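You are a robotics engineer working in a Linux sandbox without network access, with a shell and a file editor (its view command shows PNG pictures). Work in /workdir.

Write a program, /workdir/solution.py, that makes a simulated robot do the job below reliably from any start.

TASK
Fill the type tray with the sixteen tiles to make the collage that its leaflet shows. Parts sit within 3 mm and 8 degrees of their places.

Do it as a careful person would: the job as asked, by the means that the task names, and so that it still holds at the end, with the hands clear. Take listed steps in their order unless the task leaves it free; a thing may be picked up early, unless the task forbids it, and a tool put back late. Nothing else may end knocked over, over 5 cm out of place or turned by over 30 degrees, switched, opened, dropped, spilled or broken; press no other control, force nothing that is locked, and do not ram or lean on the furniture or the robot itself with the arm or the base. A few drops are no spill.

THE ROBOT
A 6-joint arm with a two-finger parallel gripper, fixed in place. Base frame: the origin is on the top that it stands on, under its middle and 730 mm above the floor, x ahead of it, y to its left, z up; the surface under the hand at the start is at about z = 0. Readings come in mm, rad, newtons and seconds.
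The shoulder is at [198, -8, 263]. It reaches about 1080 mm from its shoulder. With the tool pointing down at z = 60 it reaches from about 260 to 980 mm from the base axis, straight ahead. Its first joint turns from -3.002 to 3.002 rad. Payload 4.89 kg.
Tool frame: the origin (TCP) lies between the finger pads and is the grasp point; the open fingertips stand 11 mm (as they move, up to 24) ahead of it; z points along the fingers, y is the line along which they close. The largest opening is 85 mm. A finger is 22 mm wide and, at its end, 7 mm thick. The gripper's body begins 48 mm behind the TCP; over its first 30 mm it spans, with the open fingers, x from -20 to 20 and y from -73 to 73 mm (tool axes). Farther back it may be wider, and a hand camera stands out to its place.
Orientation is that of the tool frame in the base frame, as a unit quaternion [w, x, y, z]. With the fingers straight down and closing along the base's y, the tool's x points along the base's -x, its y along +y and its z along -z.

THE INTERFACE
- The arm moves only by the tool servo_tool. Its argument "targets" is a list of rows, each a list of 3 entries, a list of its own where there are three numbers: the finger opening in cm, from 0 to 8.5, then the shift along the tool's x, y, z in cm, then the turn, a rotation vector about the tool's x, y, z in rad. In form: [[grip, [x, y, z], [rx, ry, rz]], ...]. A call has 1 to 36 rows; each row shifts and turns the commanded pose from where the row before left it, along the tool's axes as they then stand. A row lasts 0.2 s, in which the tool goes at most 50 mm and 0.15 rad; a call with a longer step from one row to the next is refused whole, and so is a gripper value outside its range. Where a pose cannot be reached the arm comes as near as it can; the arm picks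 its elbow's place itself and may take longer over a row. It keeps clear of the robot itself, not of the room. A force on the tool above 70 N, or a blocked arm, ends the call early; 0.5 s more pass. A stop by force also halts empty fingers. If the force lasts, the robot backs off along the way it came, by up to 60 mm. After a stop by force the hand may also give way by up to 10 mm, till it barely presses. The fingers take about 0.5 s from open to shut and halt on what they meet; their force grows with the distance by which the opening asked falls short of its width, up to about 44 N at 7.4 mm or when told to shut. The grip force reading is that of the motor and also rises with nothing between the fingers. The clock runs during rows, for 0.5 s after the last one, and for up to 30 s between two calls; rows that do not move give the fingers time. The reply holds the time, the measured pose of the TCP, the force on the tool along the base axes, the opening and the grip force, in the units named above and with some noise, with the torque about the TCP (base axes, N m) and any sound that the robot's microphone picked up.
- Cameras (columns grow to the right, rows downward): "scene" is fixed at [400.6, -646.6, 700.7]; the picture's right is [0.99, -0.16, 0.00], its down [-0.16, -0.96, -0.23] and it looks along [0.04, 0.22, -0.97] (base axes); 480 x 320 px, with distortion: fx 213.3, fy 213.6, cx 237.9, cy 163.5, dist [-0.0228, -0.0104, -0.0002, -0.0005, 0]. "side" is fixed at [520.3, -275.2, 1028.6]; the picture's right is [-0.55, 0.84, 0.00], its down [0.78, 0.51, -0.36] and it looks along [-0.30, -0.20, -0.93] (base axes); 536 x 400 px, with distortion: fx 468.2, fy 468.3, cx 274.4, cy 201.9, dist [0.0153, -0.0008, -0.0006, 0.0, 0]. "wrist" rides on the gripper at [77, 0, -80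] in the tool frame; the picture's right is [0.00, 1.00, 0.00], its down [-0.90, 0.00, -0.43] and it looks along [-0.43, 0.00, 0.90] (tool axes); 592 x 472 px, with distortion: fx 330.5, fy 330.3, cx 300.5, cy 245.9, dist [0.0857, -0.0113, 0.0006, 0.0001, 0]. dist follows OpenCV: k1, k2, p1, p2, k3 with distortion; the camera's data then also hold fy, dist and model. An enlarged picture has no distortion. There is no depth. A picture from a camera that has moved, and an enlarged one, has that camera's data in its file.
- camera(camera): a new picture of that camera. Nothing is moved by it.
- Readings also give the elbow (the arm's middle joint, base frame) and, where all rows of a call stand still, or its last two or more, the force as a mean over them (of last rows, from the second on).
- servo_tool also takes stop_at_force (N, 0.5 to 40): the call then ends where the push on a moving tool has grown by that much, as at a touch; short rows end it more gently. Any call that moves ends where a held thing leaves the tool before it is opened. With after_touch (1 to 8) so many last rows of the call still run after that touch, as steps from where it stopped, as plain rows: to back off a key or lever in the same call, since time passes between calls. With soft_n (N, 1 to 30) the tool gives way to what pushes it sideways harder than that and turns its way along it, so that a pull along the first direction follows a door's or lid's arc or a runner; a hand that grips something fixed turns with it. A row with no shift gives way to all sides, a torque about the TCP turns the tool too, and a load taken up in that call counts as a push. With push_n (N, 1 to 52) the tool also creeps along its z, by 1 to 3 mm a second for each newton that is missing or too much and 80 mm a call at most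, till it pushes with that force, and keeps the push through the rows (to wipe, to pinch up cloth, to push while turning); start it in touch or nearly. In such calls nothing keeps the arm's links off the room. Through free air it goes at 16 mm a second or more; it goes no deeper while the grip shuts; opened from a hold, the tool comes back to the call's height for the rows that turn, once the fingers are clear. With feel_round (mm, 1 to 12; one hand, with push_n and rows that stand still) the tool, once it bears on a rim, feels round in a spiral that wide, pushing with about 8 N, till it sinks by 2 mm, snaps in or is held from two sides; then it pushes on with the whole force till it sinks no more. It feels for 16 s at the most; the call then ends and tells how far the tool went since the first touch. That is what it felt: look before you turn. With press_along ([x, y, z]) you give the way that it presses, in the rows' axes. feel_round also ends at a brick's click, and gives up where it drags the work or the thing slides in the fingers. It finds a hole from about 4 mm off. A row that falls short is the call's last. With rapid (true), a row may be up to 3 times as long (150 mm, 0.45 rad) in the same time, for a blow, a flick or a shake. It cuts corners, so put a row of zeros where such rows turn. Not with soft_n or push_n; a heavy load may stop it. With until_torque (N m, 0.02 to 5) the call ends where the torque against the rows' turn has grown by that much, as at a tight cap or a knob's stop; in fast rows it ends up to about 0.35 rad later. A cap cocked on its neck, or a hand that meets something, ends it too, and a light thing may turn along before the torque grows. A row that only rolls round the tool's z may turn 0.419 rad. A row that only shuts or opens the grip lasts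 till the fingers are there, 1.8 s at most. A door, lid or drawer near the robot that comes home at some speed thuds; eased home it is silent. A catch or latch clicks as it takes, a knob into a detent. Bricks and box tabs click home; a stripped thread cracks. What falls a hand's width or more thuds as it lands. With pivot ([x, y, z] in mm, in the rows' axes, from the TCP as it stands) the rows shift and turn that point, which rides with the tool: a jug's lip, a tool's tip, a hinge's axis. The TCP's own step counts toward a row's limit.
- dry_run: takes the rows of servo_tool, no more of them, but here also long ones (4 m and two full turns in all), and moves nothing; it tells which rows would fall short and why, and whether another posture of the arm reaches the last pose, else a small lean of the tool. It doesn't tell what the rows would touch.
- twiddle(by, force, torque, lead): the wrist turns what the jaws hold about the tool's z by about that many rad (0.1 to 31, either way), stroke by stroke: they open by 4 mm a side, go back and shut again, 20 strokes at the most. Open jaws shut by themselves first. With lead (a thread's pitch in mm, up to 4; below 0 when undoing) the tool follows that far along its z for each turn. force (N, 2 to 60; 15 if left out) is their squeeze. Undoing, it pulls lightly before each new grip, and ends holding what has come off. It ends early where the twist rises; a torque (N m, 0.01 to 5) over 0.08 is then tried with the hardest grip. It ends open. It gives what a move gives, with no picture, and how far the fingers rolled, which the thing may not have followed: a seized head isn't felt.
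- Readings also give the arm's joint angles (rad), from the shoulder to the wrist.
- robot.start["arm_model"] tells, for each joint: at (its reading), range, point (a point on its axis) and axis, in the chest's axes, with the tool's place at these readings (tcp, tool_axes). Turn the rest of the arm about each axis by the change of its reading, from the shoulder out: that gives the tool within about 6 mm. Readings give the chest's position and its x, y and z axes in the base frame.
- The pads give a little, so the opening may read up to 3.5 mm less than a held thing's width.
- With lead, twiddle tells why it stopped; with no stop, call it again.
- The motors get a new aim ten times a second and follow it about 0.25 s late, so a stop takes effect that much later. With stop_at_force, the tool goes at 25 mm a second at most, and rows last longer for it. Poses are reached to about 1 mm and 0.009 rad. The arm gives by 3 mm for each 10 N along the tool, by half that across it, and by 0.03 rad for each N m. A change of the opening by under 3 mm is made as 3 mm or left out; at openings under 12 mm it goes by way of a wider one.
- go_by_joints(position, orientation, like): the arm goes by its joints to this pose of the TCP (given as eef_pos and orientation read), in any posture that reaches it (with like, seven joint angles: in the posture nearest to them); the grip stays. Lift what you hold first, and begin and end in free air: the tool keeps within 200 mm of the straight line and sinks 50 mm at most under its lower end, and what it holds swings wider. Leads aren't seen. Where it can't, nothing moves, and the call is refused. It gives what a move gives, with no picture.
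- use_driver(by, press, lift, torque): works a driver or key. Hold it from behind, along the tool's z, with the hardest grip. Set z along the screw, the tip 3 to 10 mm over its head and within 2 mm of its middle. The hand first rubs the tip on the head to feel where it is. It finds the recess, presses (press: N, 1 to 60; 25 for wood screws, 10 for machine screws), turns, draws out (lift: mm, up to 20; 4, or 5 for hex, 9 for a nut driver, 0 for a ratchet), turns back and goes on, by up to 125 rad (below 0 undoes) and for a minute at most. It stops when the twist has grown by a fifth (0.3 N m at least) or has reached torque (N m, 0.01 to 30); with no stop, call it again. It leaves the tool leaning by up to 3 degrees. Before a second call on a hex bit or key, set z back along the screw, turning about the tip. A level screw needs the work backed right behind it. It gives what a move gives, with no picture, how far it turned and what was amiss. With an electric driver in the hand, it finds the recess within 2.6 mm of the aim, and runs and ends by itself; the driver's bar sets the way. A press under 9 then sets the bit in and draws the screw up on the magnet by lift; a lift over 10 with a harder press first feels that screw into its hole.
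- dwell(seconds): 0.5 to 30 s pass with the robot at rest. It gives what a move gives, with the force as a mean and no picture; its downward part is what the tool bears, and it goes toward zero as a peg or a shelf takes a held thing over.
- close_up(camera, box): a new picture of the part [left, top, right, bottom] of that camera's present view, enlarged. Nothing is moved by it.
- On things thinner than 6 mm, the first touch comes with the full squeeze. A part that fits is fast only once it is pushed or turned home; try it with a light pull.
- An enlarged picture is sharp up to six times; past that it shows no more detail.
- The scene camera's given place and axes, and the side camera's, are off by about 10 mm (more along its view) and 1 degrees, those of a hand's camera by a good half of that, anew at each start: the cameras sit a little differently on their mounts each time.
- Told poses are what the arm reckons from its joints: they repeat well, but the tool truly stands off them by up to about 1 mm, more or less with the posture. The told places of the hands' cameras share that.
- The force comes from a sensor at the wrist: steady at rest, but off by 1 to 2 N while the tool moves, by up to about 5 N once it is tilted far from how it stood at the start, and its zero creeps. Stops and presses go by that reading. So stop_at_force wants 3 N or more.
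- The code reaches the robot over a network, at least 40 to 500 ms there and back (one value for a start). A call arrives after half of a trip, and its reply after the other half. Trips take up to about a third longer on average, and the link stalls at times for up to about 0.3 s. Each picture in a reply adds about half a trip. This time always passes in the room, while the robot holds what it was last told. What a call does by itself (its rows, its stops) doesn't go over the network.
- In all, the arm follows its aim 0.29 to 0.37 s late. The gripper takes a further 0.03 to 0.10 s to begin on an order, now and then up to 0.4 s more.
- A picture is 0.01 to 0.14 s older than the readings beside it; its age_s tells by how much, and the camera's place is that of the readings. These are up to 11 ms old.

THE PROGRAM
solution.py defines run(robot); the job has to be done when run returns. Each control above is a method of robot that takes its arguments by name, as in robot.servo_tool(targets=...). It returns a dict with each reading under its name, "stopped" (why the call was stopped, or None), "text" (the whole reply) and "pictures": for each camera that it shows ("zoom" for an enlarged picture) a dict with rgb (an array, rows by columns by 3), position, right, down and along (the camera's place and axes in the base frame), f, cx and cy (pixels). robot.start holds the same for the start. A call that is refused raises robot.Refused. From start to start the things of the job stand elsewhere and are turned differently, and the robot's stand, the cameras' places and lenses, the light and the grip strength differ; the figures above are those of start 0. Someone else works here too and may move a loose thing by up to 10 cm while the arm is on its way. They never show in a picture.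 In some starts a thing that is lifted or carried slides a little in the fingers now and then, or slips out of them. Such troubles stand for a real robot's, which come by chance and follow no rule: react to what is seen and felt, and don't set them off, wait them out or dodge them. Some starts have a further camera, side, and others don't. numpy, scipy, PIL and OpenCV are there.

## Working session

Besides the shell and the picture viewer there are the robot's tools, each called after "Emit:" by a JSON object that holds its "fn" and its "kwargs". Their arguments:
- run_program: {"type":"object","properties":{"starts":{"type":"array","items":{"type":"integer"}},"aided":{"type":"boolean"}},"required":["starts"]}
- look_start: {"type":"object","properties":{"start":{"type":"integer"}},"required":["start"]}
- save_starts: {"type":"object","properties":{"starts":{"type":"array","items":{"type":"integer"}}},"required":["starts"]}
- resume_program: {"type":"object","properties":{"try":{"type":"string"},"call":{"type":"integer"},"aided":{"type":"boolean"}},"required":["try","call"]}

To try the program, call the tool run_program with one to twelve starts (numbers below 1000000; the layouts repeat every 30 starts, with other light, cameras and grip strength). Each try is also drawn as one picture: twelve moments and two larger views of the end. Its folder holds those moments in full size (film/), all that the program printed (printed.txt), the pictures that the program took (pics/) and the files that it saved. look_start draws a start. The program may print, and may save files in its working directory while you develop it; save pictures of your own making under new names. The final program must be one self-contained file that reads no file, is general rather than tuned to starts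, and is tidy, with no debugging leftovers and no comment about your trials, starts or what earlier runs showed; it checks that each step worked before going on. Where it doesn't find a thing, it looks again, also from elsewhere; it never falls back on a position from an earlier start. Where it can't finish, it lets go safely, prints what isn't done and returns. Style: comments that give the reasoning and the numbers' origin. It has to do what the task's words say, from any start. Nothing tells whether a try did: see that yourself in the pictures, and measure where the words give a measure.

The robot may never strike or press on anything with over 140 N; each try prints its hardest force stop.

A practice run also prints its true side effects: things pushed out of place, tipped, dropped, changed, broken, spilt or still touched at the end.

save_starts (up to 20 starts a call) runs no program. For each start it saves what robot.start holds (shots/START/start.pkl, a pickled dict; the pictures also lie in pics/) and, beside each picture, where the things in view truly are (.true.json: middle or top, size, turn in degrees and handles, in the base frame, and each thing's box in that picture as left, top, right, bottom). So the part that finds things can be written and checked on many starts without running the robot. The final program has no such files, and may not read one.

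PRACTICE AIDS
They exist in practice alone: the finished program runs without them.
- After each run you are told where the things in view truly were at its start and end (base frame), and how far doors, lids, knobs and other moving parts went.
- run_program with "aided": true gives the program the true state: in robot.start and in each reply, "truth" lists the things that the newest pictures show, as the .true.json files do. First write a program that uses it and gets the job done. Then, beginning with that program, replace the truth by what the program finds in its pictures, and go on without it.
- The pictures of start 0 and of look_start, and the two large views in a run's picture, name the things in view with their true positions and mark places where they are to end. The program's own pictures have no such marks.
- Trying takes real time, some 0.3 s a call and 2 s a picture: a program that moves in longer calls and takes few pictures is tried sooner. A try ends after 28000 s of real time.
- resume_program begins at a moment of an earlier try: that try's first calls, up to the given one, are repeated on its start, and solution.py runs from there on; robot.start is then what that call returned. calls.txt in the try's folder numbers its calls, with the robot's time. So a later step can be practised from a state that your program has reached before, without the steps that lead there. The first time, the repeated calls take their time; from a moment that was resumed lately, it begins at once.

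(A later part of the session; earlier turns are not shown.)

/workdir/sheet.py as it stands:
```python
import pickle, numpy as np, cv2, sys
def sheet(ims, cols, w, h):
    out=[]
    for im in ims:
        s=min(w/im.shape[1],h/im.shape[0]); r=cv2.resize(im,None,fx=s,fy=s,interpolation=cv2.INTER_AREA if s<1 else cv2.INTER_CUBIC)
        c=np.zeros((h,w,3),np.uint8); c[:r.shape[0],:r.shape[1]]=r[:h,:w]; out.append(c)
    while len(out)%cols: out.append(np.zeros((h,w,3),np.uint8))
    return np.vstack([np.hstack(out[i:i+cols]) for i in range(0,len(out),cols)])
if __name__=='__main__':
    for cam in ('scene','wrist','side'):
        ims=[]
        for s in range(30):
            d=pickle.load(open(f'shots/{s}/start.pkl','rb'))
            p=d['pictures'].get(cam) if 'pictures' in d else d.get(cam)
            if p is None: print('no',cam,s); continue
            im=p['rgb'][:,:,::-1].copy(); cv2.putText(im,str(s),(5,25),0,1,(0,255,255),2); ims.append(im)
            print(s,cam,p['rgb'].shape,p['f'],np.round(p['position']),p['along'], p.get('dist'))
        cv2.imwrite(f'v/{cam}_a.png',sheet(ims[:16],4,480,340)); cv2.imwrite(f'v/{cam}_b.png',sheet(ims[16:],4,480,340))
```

```bash
cd /workdir && cat src/50_job.py
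```

```text
# ----------------------------------------------------------- picking and placing

RELEASE = 5  # the fingers open by so much to let go; less than 3 mm isn't done reliably
# Stiffnesses for align: a tile that is roughly as it was gripped, and one flat in its pocket.
HELD = (0.01, 0.01, 0.01, 10, 10, 10)
SEATED = (0.01, 0.01, 100, 3e4, 3e4, 3)


class Handler(Scout):
    """Taking a tile, and setting it into its pocket or down on the board."""

    def __init__(self, robot):
        super().__init__(robot)
        self.tried = []  # the tool's poses in the picks so far

    def room_cost(self, tool, opening, solids):
        """The cost of the fingers coming down to a pose: 0 with 2.5 mm to spare."""
        body = hand_balls(opening)
        room = min(clearance(moved(backed(tool, by), body), solids) for by in (0, 12, 28, STAND_OFF))
        return np.inf if room < 0.5 else 2 * max(0, 2.5 - room)

    def in_reach(self, tool, opening, solids):
        """Whether the arm is free at a pose, and at those from which it comes down to it."""
        return all(self.free(pose, solids, hand_balls(opening), 0)
                   for pose in (tool, backed(tool, STAND_OFF), shifted(tool, Z * CARRY)))

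    def pick_cost(self, tool, grasp, solids):
        """The cost of a pick, and the opening for it: the wider, the more it forgives.
        A way that was tried on this tile before costs more, so that a failure isn't repeated."""
        cost, opening = min((self.room_cost(tool, grasp.width + spare, solids) + price,
                             grasp.width + spare) for spare, price in ((20, 0), (12, 1), (7, 3)))
        if cost == np.inf or not self.in_reach(tool, opening, solids):
            return np.inf, opening
        return cost + sum(near(tool, earlier, 30, 25) for earlier in self.tried), opening

    def place_cost(self, tool, width, solids):
        """The cost of bringing a tile of this width to a pose, and of letting go there."""
        cost = self.room_cost(tool, width + RELEASE, solids)
        return cost if cost < np.inf and self.in_reach(tool, width, solids) else np.inf

    def direct_picks(self, tile):
        """Picks, best first, after which the tile can go straight into its pocket."""
        solids, options = self.room.solids(without=tile), []
        for grasp in grasps(tile, range(-40, 41, 10)):
            # The camera sees a held tile best with the tool upright; and as the rows fill from
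            # the back and from the right, it sees the most pockets from the left.
            cost = (grasp.pitch / 15) ** 2 + {90: 0, 270: 0.7, 180: 1, 0: 1.5}.get(grasp.angle, 2.2)
            for spin in tile.alike():
                slant = lean(tile.pose @ spin @ grasp.pose)
                if slant < 65 * DEG:
                    options.append((cost + 0.3 * (slant / (20 * DEG)) ** 2, (grasp, spin)))

        @functools.cache
        def seat_cost(grasp):
            return self.place_cost(self.room.tray @ tile.seat @ grasp.pose, grasp.width, solids)

        def extra(option):
            grasp, spin = option
            if seat_cost(grasp) == np.inf:
                return np.inf
            return seat_cost(grasp) + self.pick_cost(tile.pose @ spin @ grasp.pose, grasp, solids)[0]

        return cheapest_first(options, extra)

    def relay_picks(self, tile):
        """Picks, best first, to set a tile down elsewhere: the nearer the tool is to the
        tile's own upright, the more upright the tile can be set down."""
        solids, every = self.room.solids(without=tile), range(-170, 181, 10)
        choice = grasps(tile, every, True) + grasps(tile, every, True, True) + grasps(tile, range(-90, 91, 10))
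        options = [(abs(grasp.pitch) / 10 + lean(tile.pose @ grasp.pose) / (25 * DEG)
                    + 1.5 * (not grasp.on_base) + grasp.shallow, (grasp, np.eye(4)))
                   for grasp in choice if lean(tile.pose @ grasp.pose) < 70 * DEG]
        return cheapest_first(options, lambda option: self.pick_cost(
            tile.pose @ option[0].pose, option[0], solids)[0])

    def approach(self, tile, picks):
        """Bring the open fingers to stand off from a tile. Returns the grasp, or None."""
        solids = self.room.solids(without=tile)
        for grasp, spin in itertools.islice(picks, TRIES):
            tool = tile.pose @ spin @ grasp.pose
            self.arm.asked = self.pick_cost(tool, grasp, solids)[1]
            if self.go(backed(tool, STAND_OFF), then=[tool, shifted(tool, Z * CARRY)]):
                tile.pose = tile.pose @ spin
                self.tried.append(tool)
                return grasp
        return None

    def take(self, tile, grasp):
        """Grip and lift a tile. It may have been moved meanwhile, so a last look comes first;
        False if that calls for another plan."""
        arm, planned = self.arm, tile.pose
        quality, pose = self.sight(tile, self.view(tile.centre(), tile.radius + 18), tile.centre(), 16)
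        pose = tile.nearest(pose, planned)
        as_planned = near(pose, planned, 12, 15)
        if quality < (LIKELY if as_planned else SURE):
            raise Upset("the tile is not where it was")
        tile.pose, tool = pose, pose @ grasp.pose
        if not as_planned or self.room_cost(tool, arm.asked, self.room.solids(tile)) == np.inf:
            return False
        arm.lines((backed(tool, 36), 10))
        if not arm.lines((tool, 5), stop_at_force=5):
            # Fingertips that land on the base are less than 3 mm short, and grip all the same.
            if gap(arm.pose, tool)[0] > 3:
                arm.lines((backed(arm.aim, STAND_OFF), 10))
                raise Upset("the fingers met something")
            arm.lines((backed(arm.aim, 1.5), 1))
        arm.grip(0)
        self.load, self.held, self.width = tile, inv(grasp.pose), grasp.width
        if not self.holding():
            self.let_go()
            raise Upset("the grip did not take")
        arm.lines((shifted(arm.aim, Z * 16), 5))
        return True

    def let_go(self):
        """Open a little and draw back along the fingers."""
        arm, tile = self.arm, self.load
        tile.pose, self.load = arm.pose @ self.held, None
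        arm.grip(min(max(arm.opening, self.width) + RELEASE, WIDE_OPEN))
        arm.lines((backed(arm.aim, 15), 5), (backed(arm.aim, STAND_OFF), 14))

    def measure_load(self):
        """Measure how the tile sits in the fingers, where it may have slid or swung."""
        tile, tool = self.load, self.arm.pose
        expected = tool @ self.held
        view = self.view(tile.centre(expected), tile.radius + 8)
        found = Sighting(tile, view, expected, ROUGH[1:] + FINE[1:], HELD)
        if found.quality < SURE:
            swings = [turn(tool[:3, 1] * swing * DEG) @ turn(tool[:3, 2] * roll * DEG) @ expected[:3, :3]
                      for swing in range(-60, 61, 12) for roll in (-15, 0, 15)]
            other = seek_tile(tile, view, tile.centre(expected), 12, swings)
            found = other if other.quality > found.quality + 0.08 else found
        if found.quality > LIKELY:
            self.held = inv(tool) @ tile.nearest(found.pose, expected, tile.fits)
        return found.quality > LIKELY

    def over_pocket(self, height):
        """The tool's pose that has the held tile's underside this high over its pocket's rim."""
        return self.room.tray @ pose_of(Z * (POCKET_DEPTH + height)) @ self.load.seat @ inv(self.held)

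    def line_up(self):
        """Hover over the pocket, and measure tray and tile from that one pose: the errors of
        the arm and of the camera's mount then cancel. False if the tile can't go in so."""
        for _ in range(4):
            if not self.go(self.over_pocket(CARRY - RIM), then=[self.over_pocket(-POCKET_DEPTH)]):
                return False
            if not self.track_tray(self.view()):
                self.find_tray_again()
                continue
            if not self.measure_load() or self.place_cost(
                    self.over_pocket(-POCKET_DEPTH), self.width, self.room.solids(without=self.load)) == np.inf:
                return False
            if near(self.arm.pose, self.over_pocket(CARRY - RIM), 8, 6):
                return True
        return False

    def depth(self):
        """How far the held tile's underside is below the rim."""
        return -apply(inv(self.room.tray) @ self.arm.pose, self.held[:3, 3])[2]

    def lower_in(self):
        """Lower the held tile into its pocket by feel; tell whether it went in.

        A stop takes effect 0.25 s late, so the rows near the rim are short. Brushing a wall
        is enough for the first stop; a firmer push then takes the tile on to the floor.
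        """
        arm, floor = self.arm, self.over_pocket(-POCKET_DEPTH - 0.5)
        arm.lines((self.over_pocket(30), 5), (self.over_pocket(3), 5), (floor, 1.2), stop_at_force=5)
        if -1.5 < self.depth() < POCKET_DEPTH - 2:
            arm.lines((floor, 1.2), stop_at_force=12)
        self.check_load()
        return self.depth() > POCKET_DEPTH - 3

    def seat(self):
        """Set the held tile into its pocket. False, still holding it, if it won't go in."""
        for _ in range(4):
            if not self.line_up():
                return False
            if self.lower_in():
                self.let_go()
                return True
            self.arm.lines((shifted(self.arm.aim, Z * 12), 4))
        return False

    def set_down(self):
        """Set the held tile down on a free spot, as upright as the hand can get it.

        Let go within 35 degrees of upright, a tile rights itself. If that is out of reach it
        is laid on its side with its ornament towards the robot, for another turn.
        """
        tile, arm = self.load, self.arm
        solids, options = self.room.solids(without=tile), []
        hinge = unit(np.cross(self.held[:3, 2], -Z) + 1e-3 * Y) @ self.held[:3, :3]  # in the tile's frame
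        for k, spot in enumerate(self.room.free_spots(tile)):
            for tip, heading in itertools.product((0, 12, 25, 35, 95, 120, 150), range(0, 360, 30)):
                pose = spun(Z * heading * DEG) @ spun(-hinge * tip * DEG)
                lowest = apply(pose, tile.points)[:, 2].min()
                pose = shifted(pose, spot - tile.centre(pose) * (1, 1, 0) - Z * lowest)
                away = pose[:3, 2] @ unit(spot) if tip > 90 else 0
                tool = pose @ inv(self.held)
                options.append((k / 2 + tip / 6 + lean(tool) / (30 * DEG) + 3 * away
                                + gap(tool, arm.pose)[1] / 6, tool))
        places = cheapest_first(options, lambda tool: self.place_cost(tool, self.width, solids))
        for tool in itertools.islice(places, TRIES):
            if self.go(shifted(tool, Z * 45), then=[tool, backed(tool, STAND_OFF)]):
                arm.lines((shifted(tool, Z * 8), 5), (shifted(tool, -Z * 6), 1.5), stop_at_force=4)
                self.let_go()
                return
        raise Stuck(f"there is no place to set the {tile.name} tile down")


# ----------------------------------------------------------------------- the job


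class Job(Handler):
    """The tiles one after another, with what it takes when a step doesn't work."""

    def sits(self, tile, view):
        """Whether a view shows the tile down in its pocket, and turned as in the leaflet. One
        on the rim stands 10 mm higher, which a slanting view shows as a shift of several mm."""
        seat = self.room.tray @ tile.seat
        ways = turned_ways(tile.sunk(), view, seat, SEATED)
        return (ways[0].quality > LIKELY and near(ways[0].pose, seat, 2, 4)
                and ways[0].agreement > max(way.agreement for way in ways) - 0.05)

    def confirm(self, tile, from_here=False):
        """Look whether a tile sits: from where the hand is, if asked, then from two sides."""
        point = apply(self.room.tray @ tile.seat, tile.middle)
        tile.seated = from_here and self.sits(tile, self.view(point, tile.radius + 10))
        for heading in (-90, 180):
            slant = self.room.tray[:2, :2] @ polar(22, heading * DEG)
            if not tile.seated and self.look_from(point, 200, slant, off_axis=18):
                tile.seated = self.track_tray(self.view()) and self.sits(tile, self.view(point, tile.radius + 10))
        if tile.seated:
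            tile.pose = self.room.tray @ tile.seat

    def relay(self, tile):
        """Move a tile to a free spot and look how it lies there. False if it can't be taken."""
        grasp = self.approach(tile, self.relay_picks(tile))
        if grasp and self.take(tile, grasp):
            self.arm.lines((self.raised(self.arm.aim, self.body(), CARRY), 15))
            self.check_load()
            self.measure_load()
            self.set_down()
            self.inspect(tile)
        return grasp is not None

    def make_room(self, tile, attempt):
        """No grasp suits a tile. Look again, and every other time move its nearest neighbour."""
        others = [other for other in self.room.others(tile) if not other.seated]
        for other in sorted(others, key=lambda other: norm(other.centre() - tile.centre()))[:3 * (attempt % 2)]:
            if norm(other.centre() - tile.centre()) < 130 and self.relay(other):
                break
        self.inspect(tile, attempt)

    def recover(self, tile, attempt, thorough):
        """After an upset: set down what is still held, and find out anew how things lie."""
        fallen = None
        if self.load is not None and self.holding():
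            self.set_down()
        elif self.load is not None:
            fallen, self.load = self.load, None
            self.arm.grip(self.width + RELEASE)
            self.find_tile(fallen, np.append(self.arm.pose[:2, 3], RIM))
        if thorough:
            self.find_tray_again()
            self.survey(attempt)
        if tile is not fallen:
            self.inspect(tile, attempt)

    def step(self, tile, attempt):
        """Do the next thing that brings a tile nearer to its pocket."""
        if tile.pose is None:
            self.find_tile(tile)
        seat = self.room.tray @ tile.seat
        if near(tile.nearest(tile.pose, seat), seat, 4, 6) and attempt % 3 != 2:
            self.confirm(tile)
            if tile.seated:
                return
        grasp = self.approach(tile, self.direct_picks(tile))
        if grasp is None:
            if not self.relay(tile):
                self.make_room(tile, attempt)
        elif self.take(tile, grasp):
            if self.seat():
                self.confirm(tile, from_here=True)
            else:
                self.set_down()
            if not tile.seated:
                self.inspect(tile, attempt)

    def fit_in(self, tile):
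        """Get one tile into its pocket, with as many new looks and grips as it takes."""
        upsets, pending = 0, False
        for attempt in range(16):
            try:
                if pending:
                    self.recover(tile, attempt, thorough=upsets % 4 == 3)
                    pending = False
                self.step(tile, attempt)
            except Upset:
                upsets, pending = upsets + 1, True
            if tile.seated:
                return
        raise Stuck(f"the {tile.name} tile does not get into its pocket")

    def review(self):
        """Look over the full tray, half by half; a tile in doubt gets a look of its own."""
        room, doubtful = self.room, list(self.room.tiles)
        self.find_tray_again()
        for side in (1, -1):
            point = apply(room.tray, X * side * 58)
            if self.look_from(point, 260, room.tray[:2, :2] @ (-side * 20, -10), off_axis=15):
                view = self.view(point, 82)
                doubtful = [tile for tile in doubtful if tile.pocket[0] * side < 0 or not self.sits(tile, view)]
        for tile in doubtful:
            self.confirm(tile)
            if not tile.seated:
                self.inspect(tile)

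    def work(self):
        self.find_room()
        self.survey()
        for _ in range(3):
            for tile in self.room.tiles:
                if not tile.seated:
                    self.fit_in(tile)
            self.review()
            if all(tile.seated for tile in self.room.tiles):
                return

    def stand_clear(self):
        """Leave nothing in the hand, and the hand well above everything."""
        arm = self.arm
        if self.load is not None and self.holding():
            try:
                self.set_down()
            except (Stuck, Upset):
                arm.lines((shifted(arm.aim, -Z * arm.aim[2, 3]), 3), stop_at_force=4)
                self.let_go()
        self.load = None
        arm.lines((self.raised(arm.aim, self.body(), CARRY + 70), 20))
        arm.grip(WIDE_OPEN)


def run(robot):
    job = Job(robot)
    try:
        job.work()
    except (Stuck, Upset, robot.Refused) as reason:
        print(f"Stopped: {reason}.")
    job.stand_clear()
    left = [tile.name for tile in job.room.tiles if not tile.seated]
    print("Not in the tray: " + ", ".join(left) if left else "All sixteen tiles sit in the tray.")
```

```bash
cd /workdir && cat build.sh src_dev.py ed.py summ.py; cat t_load.py; ls; ls runs | tail -12
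```

```text
#!/bin/bash
# build.sh dev [extra.py] | final
cd /workdir; cat src/*.py > solution.py
if [ "$1" = dev ]; then python - "$2" <<'P'
import sys
e=open(sys.argv[1]).read() if sys.argv[1] else ''
open('solution.py','a').write('\n_EXTRA = '+repr(e)+open('src_dev.py').read())
P
fi
python -m py_compile solution.py


# ======================= DEV WRAPPER (not part of the final file) =======================
import pickle as _pk, time as _tm, traceback as _tb, os as _os
np.set_printoptions(precision=2, suppress=True, linewidth=200)
_LOG = open('log.txt', 'w'); _REC = []; _J = {}
def _log(*a): print(*a, file=_LOG, flush=True)
def _p(M):
    return 'None' if M is None else f"[{M[0,3]:.1f} {M[1,3]:.1f} {M[2,3]:.1f} y{np.arctan2(M[1,0],M[0,0])/DEG:.1f} t{min(tilt(M),np.pi-tilt(M) if M[2,2]<-.4 else 9)/DEG:.1f}]"
def _wrap(cls, name, fmt=None, pre=None):
    f = getattr(cls, name)
    def g(self, *a, **k):
        st = pre(self, *a, **k) if pre else None
        try: r = f(self, *a, **k)
        except (Upset, Stuck) as e:
            if not getattr(e, 'seen', 0): _log(f'!! {name}: {type(e).__name__} {e}'); e.seen = 1
            raise
        t = fmt(self, r, st, *a, **k) if fmt else str(r)
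        if t: _log(f'{_J.get("t",0):.0f} {name} {t}')
        return r
    setattr(cls, name, g)
_read = Arm.read
def _rd(self, reply):
    _J['t'] = reply['time']; _J['f'] = np.array(reply['wrist_force'])
    if reply['stopped'] and 'as much as was asked' not in str(reply['stopped']): _log('   stopped:', str(reply['stopped'])[:150])
    return _read(self, reply)
Arm.read = _rd
_view = Robot.view
def _vw(self, point=None, radius=None):
    v = _view(self, point, radius); _J['n'] = _J.get('n', 0) + 1
    import inspect
    who = inspect.stack()[1].function
    rec = dict(n=_J['n'], who=who, pic=dict(rgb=v.rgb, position=v.eye, right=v.pose[:3,0], down=v.pose[:3,1], along=v.pose[:3,2], f=v.focus[0], fy=v.focus[1], cx=v.centre[0]+.5, cy=v.centre[1]+.5, dist=v.lens),
               tool=self.arm.pose, mount=self.mount, white=self.white, opening=self.arm.opening, load=self.load and self.load.name, held=self.held, point=point, cur=_J.get('cur'),
               board=self.room.board, leaflet=self.room.leaflet, tray=self.room.tray, tiles={t.name: (t.pose, t.seated) for t in self.room.tiles})
    _os.makedirs('rec', exist_ok=True); _pk.dump(rec, open(f'rec/{_J["n"]:03d}.pkl', 'wb'))
    return v
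Robot.view = _vw
_S = Sighting.__init__
_wrap(Arm, 'reaches', lambda s, r, st, poses: '' if r else 'NO ' + _p(poses[-1]) + f' {s.solve(poses[-1])}')
_wrap(Robot, 'route', lambda s, r, st, goal, d: '' if r or not d else 'NO ' + _p(goal))
_wrap(Robot, 'look_from', lambda s, r, st, point, *a, **k: '' if r else f'NO {point}')
_wrap(Scout, 'find_room', lambda s, r, st: f'board {_p(s.room.board)} leaflet {_p(inv(s.room.board)@s.room.leaflet)} tray {_p(s.room.tray)} white {s.white} mount {(inv(TOLD_MOUNT)@s.mount)[:3,3]} {turn_vector(inv(TOLD_MOUNT)@s.mount)*1000}')
_wrap(Scout, 'calibrate_camera')
_wrap(Scout, 'track_tray', lambda s, r, st, v: f'#{_J["n"]} {r} {_p(s.room.tray)} sup {_J["sup"]:.2f}')
_ft = fit_tray
def fit_tray(*a):
    r = _ft(*a); _J['sup'] = r[1]
    if _J.get('cur') is None: _log('   fit_tray', _J['n'], _p(r[0]), round(r[1], 2))
    return r
_wrap(Scout, 'sight', lambda s, r, st, tile, *a: f'#{_J["n"]} {tile.name} q {r[0]:.2f} {_p(r[1])}' + ('' if _J.get('cur') else ' (first)'))
_wrap(Scout, 'survey', lambda s, r, st, *a: 'missing ' + str([t.name for t in s.room.tiles if t.pose is None]) + (_pk.dump({t.name: t.pose for t in s.room.tiles}, open('survey.pkl', 'wb')) or '' if not _os.path.exists('survey.pkl') else ''))
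_wrap(Scout, 'verify', lambda s, r, st, tile, *a: f'{tile.name} {r}')
_wrap(Scout, 'find_tile', lambda s, r, st, tile, *a: f'{tile.name} {_p(tile.pose)}')
def _Si(self, *a, **k): _S(self, *a, **k); _J.setdefault('ss', []).append(self)
Sighting.__init__ = _Si
def _q(s): return f'q{s.quality:.2f}(s{s.support:.2f} b{s.base:.2f} t{s.top:.2f} x{s.spill:.2f})'
def _clr(*a, **k): _J['ss'] = []
def _d(a, b): d = inv(a) @ b; return f'{d[:3,3]} {turn_vector(d)/DEG}'
_wrap(Handler, 'approach', lambda s, r, st, tile, picks: 'None' if r is None else f'{tile.name} ang {r.angle} pitch {r.pitch} base {r.on_base:d}{r.shallow:d} spare {s.arm.asked-r.width:.0f} lean {lean(s.arm.pose)/DEG:.0f}')
_wrap(Handler, 'take', lambda s, r, st, tile, g: f'{r} ' + (f'w {s.width:.1f} open {s.arm.opening:.1f}' if r else ''))
_wrap(Handler, 'measure_load', lambda s, r, st: f'#{_J["n"]} {r} {_q(_J["ss"][0])} ' + (f'best {max(x.quality for x in _J["ss"]):.2f} ' if len(_J["ss"]) > 1 else '') + f'd {_d(st, s.held)}', lambda s: _clr() or s.held)
def _rel(s): return _d(s.room.tray @ s.load.seat, s.arm.pose @ s.held)
def _dep(s, r, st): _J.setdefault('dep', []).append(round(r, 1)); return ''
_wrap(Handler, 'depth', _dep)
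_wrap(Handler, 'lower_in', lambda s, r, st: f'{r} first {_J["dep"][0]} {_rel(s)} F {_J["f"]}', lambda s: _J.update(dep=[]))
_wrap(Job, 'sits', lambda s, r, st, tile, v: f'#{_J["n"]} {tile.name} {r} {_q(_J["ss"][0])} {_d(s.room.tray@tile.seat, _J["ss"][0].pose)[:22]} ' + (str([round(float(x.support+x.base+x.top), 2) for x in _J["ss"]]) if len(_J["ss"]) > 1 else ''), _clr)
_wrap(Handler, 'set_down', lambda s, r, st: f'{st.name} {_p(st.pose)}', lambda s: s.load)
_ERR = open('err.txt', 'w'); _fo = Arm.follow
def _follow(self, poses, **k):
    r = _fo(self, poses, **k); print(int(r), len(poses), *(self.pose - poses[-1])[:3, 3].round(2), *(turn_vector(self.pose @ inv(poses[-1])) / DEG).round(2), file=_ERR, flush=True); return r
Arm.follow = _follow
def _pre_fit(s, tile): _J['cur'] = tile.name; _log('==', tile.name, _p(tile.pose))
_wrap(Job, 'fit_in', lambda s, r, st, tile: f'{tile.name} seated={tile.seated}', _pre_fit)
exec(_EXTRA)
_run = run
def run(robot):
    t0 = _tm.time()
    try: _run(robot)
    except Exception: _log(_tb.format_exc()); print(_tb.format_exc()[-600:])
    print(f'real {_tm.time()-t0:.0f}s cpu {_tm.process_time():.0f}s robot {_J["t"]:.0f}s pics {_J.get("n")}')
def edit(path, pairs):
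    path='/workdir/'+path; s=open(path).read()
    for a,b in pairs:
        if isinstance(a,tuple):
            i=s.index(a[0]); j=s.index(a[1],i) if a[1] else len(s); s=s[:i]+b+s[j:]
        else:
            assert s.count(a)==1,(path,a,s.count(a)); s=s.replace(a,b)
    open(path,'w').write(s)
import sys,glob,re,numpy as np
for d in sorted(sum((glob.glob(f'/workdir/runs/{int(a.split("_")[0]):03d}_start'+(a.split('_')[1] if '_' in a else '*')) for a in sys.argv[1:]),[])):
    L=open(d+'/log.txt').read().split('\n'); out=[]; cur=''; Q={'first':{},'sight':[],'load':[],'sits':[],'tray':[]}; no=0; firm=0; star=[]
    for l in L:
        w=l.split()
        if len(w)<2: continue
        if w[0]=='==': cur=w[1]+' '+w[2]; continue
        if 'NO' in w:
            no+=1
            if w[1]=='look_from': out.append('look NO '+''.join(w[3:]))
            continue
        if w[1]=='sight':
            q=float(w[6]); n=w[3]+' '+w[4]
            if '(first)' in l: Q['first'][n]=max(q,Q['first'].get(n,0))
            else:
                Q['sight'].append((q,n,w[2]))
        elif w[1]=='measure_load':
            Q['load'].append((float(re.search(r'q([\d.]+)',l)[1]),cur,w[2]))
            v=np.array(re.findall(r'-?\d+\.\d*',l.split(' d ')[1]),float)
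            if abs(v[:3]).max()>3 or abs(v[3:6]).max()>5 or 'False' in l: out.append(f'{w[0]} {cur} slid {w[2]} {w[3]} {v.round(0)}')
        elif w[1]=='sits':
            Q['sits'].append((float(re.search(r' q([\d.]+)',l)[1]),w[3]+' '+w[4],w[2]))
            if 'False' in l: out.append(l[:110])
            m=re.search(r'\[([\d.]+), ([\d., ]+)\]',l)
            if m: star.append(round(float(m[1])-max(map(float,m[2].split(','))),2))
        elif w[1]=='track_tray':
            Q['tray'].append((float(w[-1]),'',w[2]))
            if 'False' in l: out.append(l[:90])
        elif w[1]=='lower_in':
            firm+=float(w[4])<7
            if 'False' in l: out.append(cur+' '+l[:90])
        elif w[1]=='approach':
            if 'None' in l: out.append(f'{w[0]} {cur} None')
            elif 'base 00' not in l or abs(int(w[7]))>30: out.append(' '.join(w[:1]+w[2:]))
        elif w[0]=='!!' or w[0]=='stopped:' or w[1] in('set_down','find_tile') or 'False' in l or 'Error' in l or (w[1]=='survey' and '[]' not in l): out.append(l[:100].strip())
    f=lambda a:' '.join(f'{q:.2f}{n and "("+n+")"}{k}' for q,n,k in sorted(a)[:1])
    print('##',d.split('/')[-1],'no',no,'firm',firm,'| first',f([(q,n,'') for n,q in Q['first'].items()]),'| sight',f([s for s in Q['sight'] if s[0]>.3]),'| load',f(Q['load']),'| sits',f(Q['sits']),'| tray',f(Q['tray']),'| ways',min(star,default=None))
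    if out: print('    '+' ; '.join(out[:40]))
from rv import *
ims=[]
for a in sys.argv[1:]:
    r,n=a.split(':'); d,v=rec(r,n); t=d['T'][d['load']]; E=d['tool']@d['held']; P=d['tool']@rec(r,int(n)+1)[0]['held']
    s=Sighting(t,v,E,ROUGH[1:]+FINE[1:],(.01,.01,.01,1e5,1e5,10)); s0=Sighting(t,v,P,FINE[2:],HELD)
    im=draw(v,[(tile_edges(t,v,P),P,(0,255,0)),(tile_edges(t,v,s.pose),s.pose,(0,0,255))],f'{a} {t.name} free {s0.support:.2f} stiff {s.support:.2f}',mask=False); ims.append(im); print(a,dd(E,P),dd(E,s.pose))
cv2.imwrite('v/a.png',sheet(ims,3,592,476))
__pycache__
build.sh
cal0.py
cal0_0.5.pkl
cal0_0.pkl
chk.py
col0.py
devlib.py
ed.py
fing0.py
geo0.py
overview.py
pics
poses0.pkl
runs
rv.py
sheet.py
shots
solution.py
src
src_dev.py
start0
summ.py
t_bias.py
t_board.py
t_cache.py
t_col.py
t_dbg.py
t_fail.py
t_false.py
t_held.py
t_load.py
t_look.py
t_res.py
t_seek.py
t_survey.py
v
vis0.py
x_dry.py
x_first.py
008_start0
009_start0
010_start0
010_start2
010_start5
011_start5
012_start0
012_start1
012_start2
012_start20
012_start5
012_start8
```

```bash
cd /workdir && python summ.py 12_8 | tail -70
```

```text
## 012_start8 no 1 firm 2 | first 0.39(cream die) | sight 0.39(cream die)#90 | load 0.58(teal cog)#38 | sits 0.58(teal nut)#47 | tray 0.67#25 | ways 0.18
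    146 blue thimble slid #24 True [-1. -0. -0. -1.  6. -0.] ; 275 teal nut slid #42 True [-0. -1.  0. -6.  1.  1.] ; teal nut 282 lower_in False first 1.3 [ 0.54 -1.56  5.2 ] [0.06 0.08 0.08] F [-1.3  0.6  1.2] ; 286 teal nut slid #44 True [-0.  5.  0. 10.  0.  1.] ; 299 cream die None ; 299 cream die None ; 305 cream die None ; 305 cream die None ; 311 yellow knob ang 0 pitch 0 base 10 spare 20 lean 0 ; 336 set_down yellow knob [369.6 -738.7 11.4 y90.2 t0.4] ; 349 cream die None ; 349 cream die None ; 356 cream die None ; 356 cream die None ; 365 green reel ang 0 pitch 0 base 10 spare 20 lean 0 ; 389 set_down green reel [189.0 -593.7 12.0 y29.8 t0.3] ; 397 cream die None ; 397 cream die None ; 404 verify cream die False ; 462 verify cream die False ; 547 find_tile cream die [492.3 -221.4 13.9 y-20.1 t101.3] ; 547 cream die None ; 547 cream die None ; 553 cream die None ; 553 cream die None ; 559 cream die None ; 559 cream die None ; 564 cream die None ; 564 cream die None ; 574 cream die None ; 574 cream die None ; 578 cream die None ; 578 cream die None ; 583 verify cream die False ; 591 find_tile cream die [492.1 -221.2 14.1 y-18.4 t101.7] ; 591 cream die None ; 591 cream die None ; 596 cream die None ; 596 cream die None ; 603 cream die None
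```

```bash
cd /workdir && cat rv.py t_look.py; ls runs/012_start8 runs/012_start8/film | head -50; grep -n "cream die" runs/012_start8/log.txt | head -20
```

```text
import pickle,time,glob,json,sys,os
exec(''.join(open(f).read() for f in sorted(glob.glob('/workdir/src/*.py'))))
from sheet import sheet
np.set_printoptions(precision=2,suppress=True,linewidth=190)
def rundir(r):
    r=str(r).split('_'); return glob.glob(f'/workdir/runs/{int(r[0]):03d}_start'+(r[1] if len(r)>1 else '*'))[0]
def rec(r,n):
    d=pickle.load(open(f'{rundir(r)}/rec/{int(n):03d}.pkl','rb')); v=View(d['pic'],None,d['white'])
    for low,high in finger_boxes(d['opening']): v.cover(apply(backed(d['tool'],2),skin(low,high,15)),1.0)
    room=Room(); room.board,room.leaflet,room.tray=d['board'],d['leaflet'],d['tray']
    for t in room.tiles: t.pose,t.seated=d['tiles'][t.name]
    d['T']={t.name:t for t in room.tiles}; d['room']=room
    return d,v
FINGER_SLACK=globals().get('FINGER_SLACK',2)
def draw(v,items=(),text='',mask=True):
    im=v.rgb[:,:,::-1].copy()
    if mask:
        c,_=cv2.findContours((v.open==0).astype(np.uint8),cv2.RETR_LIST,cv2.CHAIN_APPROX_NONE); cv2.drawContours(im,c,-1,(255,0,255),1)
    for edges,pose,col in items:
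        if not edges.rows: continue
        for x,y in v.project(apply(pose,edges.arrays()[0])): cv2.circle(im,(int(round(x*4)),int(round(y*4))),4,col,-1,cv2.LINE_AA,2)
    cv2.putText(im,text,(5,20),0,.6,(0,255,255),2); return im
def dd(a,b): d=inv(a)@b; return f'{d[:3,3]} {turn_vector(d)/DEG}'
if __name__=='__main__':
    ims=[]
    for n in sys.argv[2:]:
        d,v=rec(sys.argv[1],n); items=[]
        if d['who']=='measure_load':
            nxt=rec(sys.argv[1],int(n)+1)[0]; t=d['T'][d['load']]; P=d['tool']@nxt['held']; items=[(tile_edges(t,v,P),P,(0,255,0))]
        elif d['who'] in('take','inspect','confirm') and os.path.exists(f'{rundir(sys.argv[1])}/rec/{int(n)+1:03d}.pkl'):
            t=d['T'][d['cur']]; P=rec(sys.argv[1],int(n)+1)[0]['T'][t.name].pose
            if P is not None: items=[(tile_edges(t,v,P),P,(0,255,0))]
        elif d['who']=='line_up':
            P=rec(sys.argv[1],int(n)+1)[0]['tray']; items=[(tray_edges(d['room'].tiles,v,P),P,(0,255,0))]
        ims.append(draw(v,items,f"{n} {d['who']} {d['cur']}"))
    c=min(3,len(ims)); cv2.imwrite('/workdir/v/a.png',sheet(ims,c,592,476))
# t_look.py RUN 'tile' n... : refit the tile in these views
from rv import *
r,name=sys.argv[1:3]; ims=[]
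for n in sys.argv[3:]:
    d,v=rec(r,n); t=d['T'][name]; J=Scout.__new__(Scout); J.room=d['room']
    q,p=J.sight(t,v,d['point'] if d['point'] is not None else t.centre(),35); s=Sighting(t,v,p,FINE[2:],[1e4]*3+[1e8]*3)
    ims.append(draw(v,[(tile_edges(t,v,p),p,(0,255,0))],f'{n} {q:.2f} t{tilt(p)/DEG:.0f} s{s.support:.2f} b{s.base:.2f} t{s.top:.2f} x{s.spill:.2f}')); print(n,p[:3,3],p[:3,2])
cv2.imwrite('/workdir/v/a.png',sheet(ims,min(3,len(ims)),592,476))
runs/012_start8:
calls.txt
err.txt
film
film.png
log.txt
pics
printed.txt
rec
solution.py
survey.pkl

runs/012_start8/film:
00_0s.png
01_27s.png
02_50s.png
03_92s.png
04_122s.png
05_158s.png
06_215s.png
07_273s.png
08_338s.png
09_426s.png
10_528s.png
11_627s.png
42:77 sight #17 cream die q 0.31 [491.9 -220.6 18.2 y69.7 t94.9] (first)
43:77 sight #17 cream die q 0.23 [489.1 -221.4 16.9 y69.0 t97.0] (first)
44:77 sight #17 cream die q 0.21 [488.6 -215.5 29.4 y20.3 t97.0] (first)
45:77 sight #17 cream die q 0.05 [524.7 -509.5 30.3 y98.9 t7.1] (first)
46:77 sight #17 cream die q 0.39 [489.9 -226.1 17.7 y69.9 t94.7] (first)
109:== cream die [489.9 -226.1 17.7 y69.9 t94.7]
112:305 sight #48 cream die q 0.75 [492.2 -220.9 14.0 y-19.9 t101.5]
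113:305 verify cream die True
123:349 sight #52 cream die q 0.75 [491.8 -220.9 14.2 y-22.1 t101.9]
124:349 verify cream die True
127:356 sight #53 cream die q 0.42 [492.6 -220.5 13.8 y14.2 t96.1]
128:356 verify cream die True
138:397 sight #57 cream die q 0.71 [491.7 -221.4 13.8 y-20.6 t101.1]
139:397 verify cream die True
142:404 sight #58 cream die q 0.24 [492.6 -224.9 24.7 y-88.6 t93.7]
143:404 verify cream die False
144:408 sight #59 cream die q 0.25 [492.4 -220.0 30.6 y-23.2 t99.2]
145:408 sight #59 cream die q 0.00 [563.3 -286.1 14.0 y75.0 t65.0]
146:412 sight #60 cream die q 0.21 [489.7 -215.9 29.8 y20.8 t97.5]
147:412 sight #60 cream die q 0.04 [696.1 -327.7 23.8 y-21.2 t54.8]
```

```bash
cd /workdir && python t_look.py 12_8 'cream die' 17 48 52 53 57 58
```

```text
17 [ 446.96 -123.84   12.55] [ 0.25 -0.96  0.1 ]
48 [ 492.29 -220.92   14.37] [ 0.91 -0.36 -0.21]
52 [ 491.9  -220.97   14.27] [ 0.91 -0.35 -0.21]
53 [ 492.87 -220.24   14.24] [ 0.93 -0.34 -0.1 ]
57 [ 491.59 -221.3    14.51] [ 0.91 -0.36 -0.22]
58 [ 492.53 -224.95   25.18] [ 0.92 -0.37 -0.07]
```

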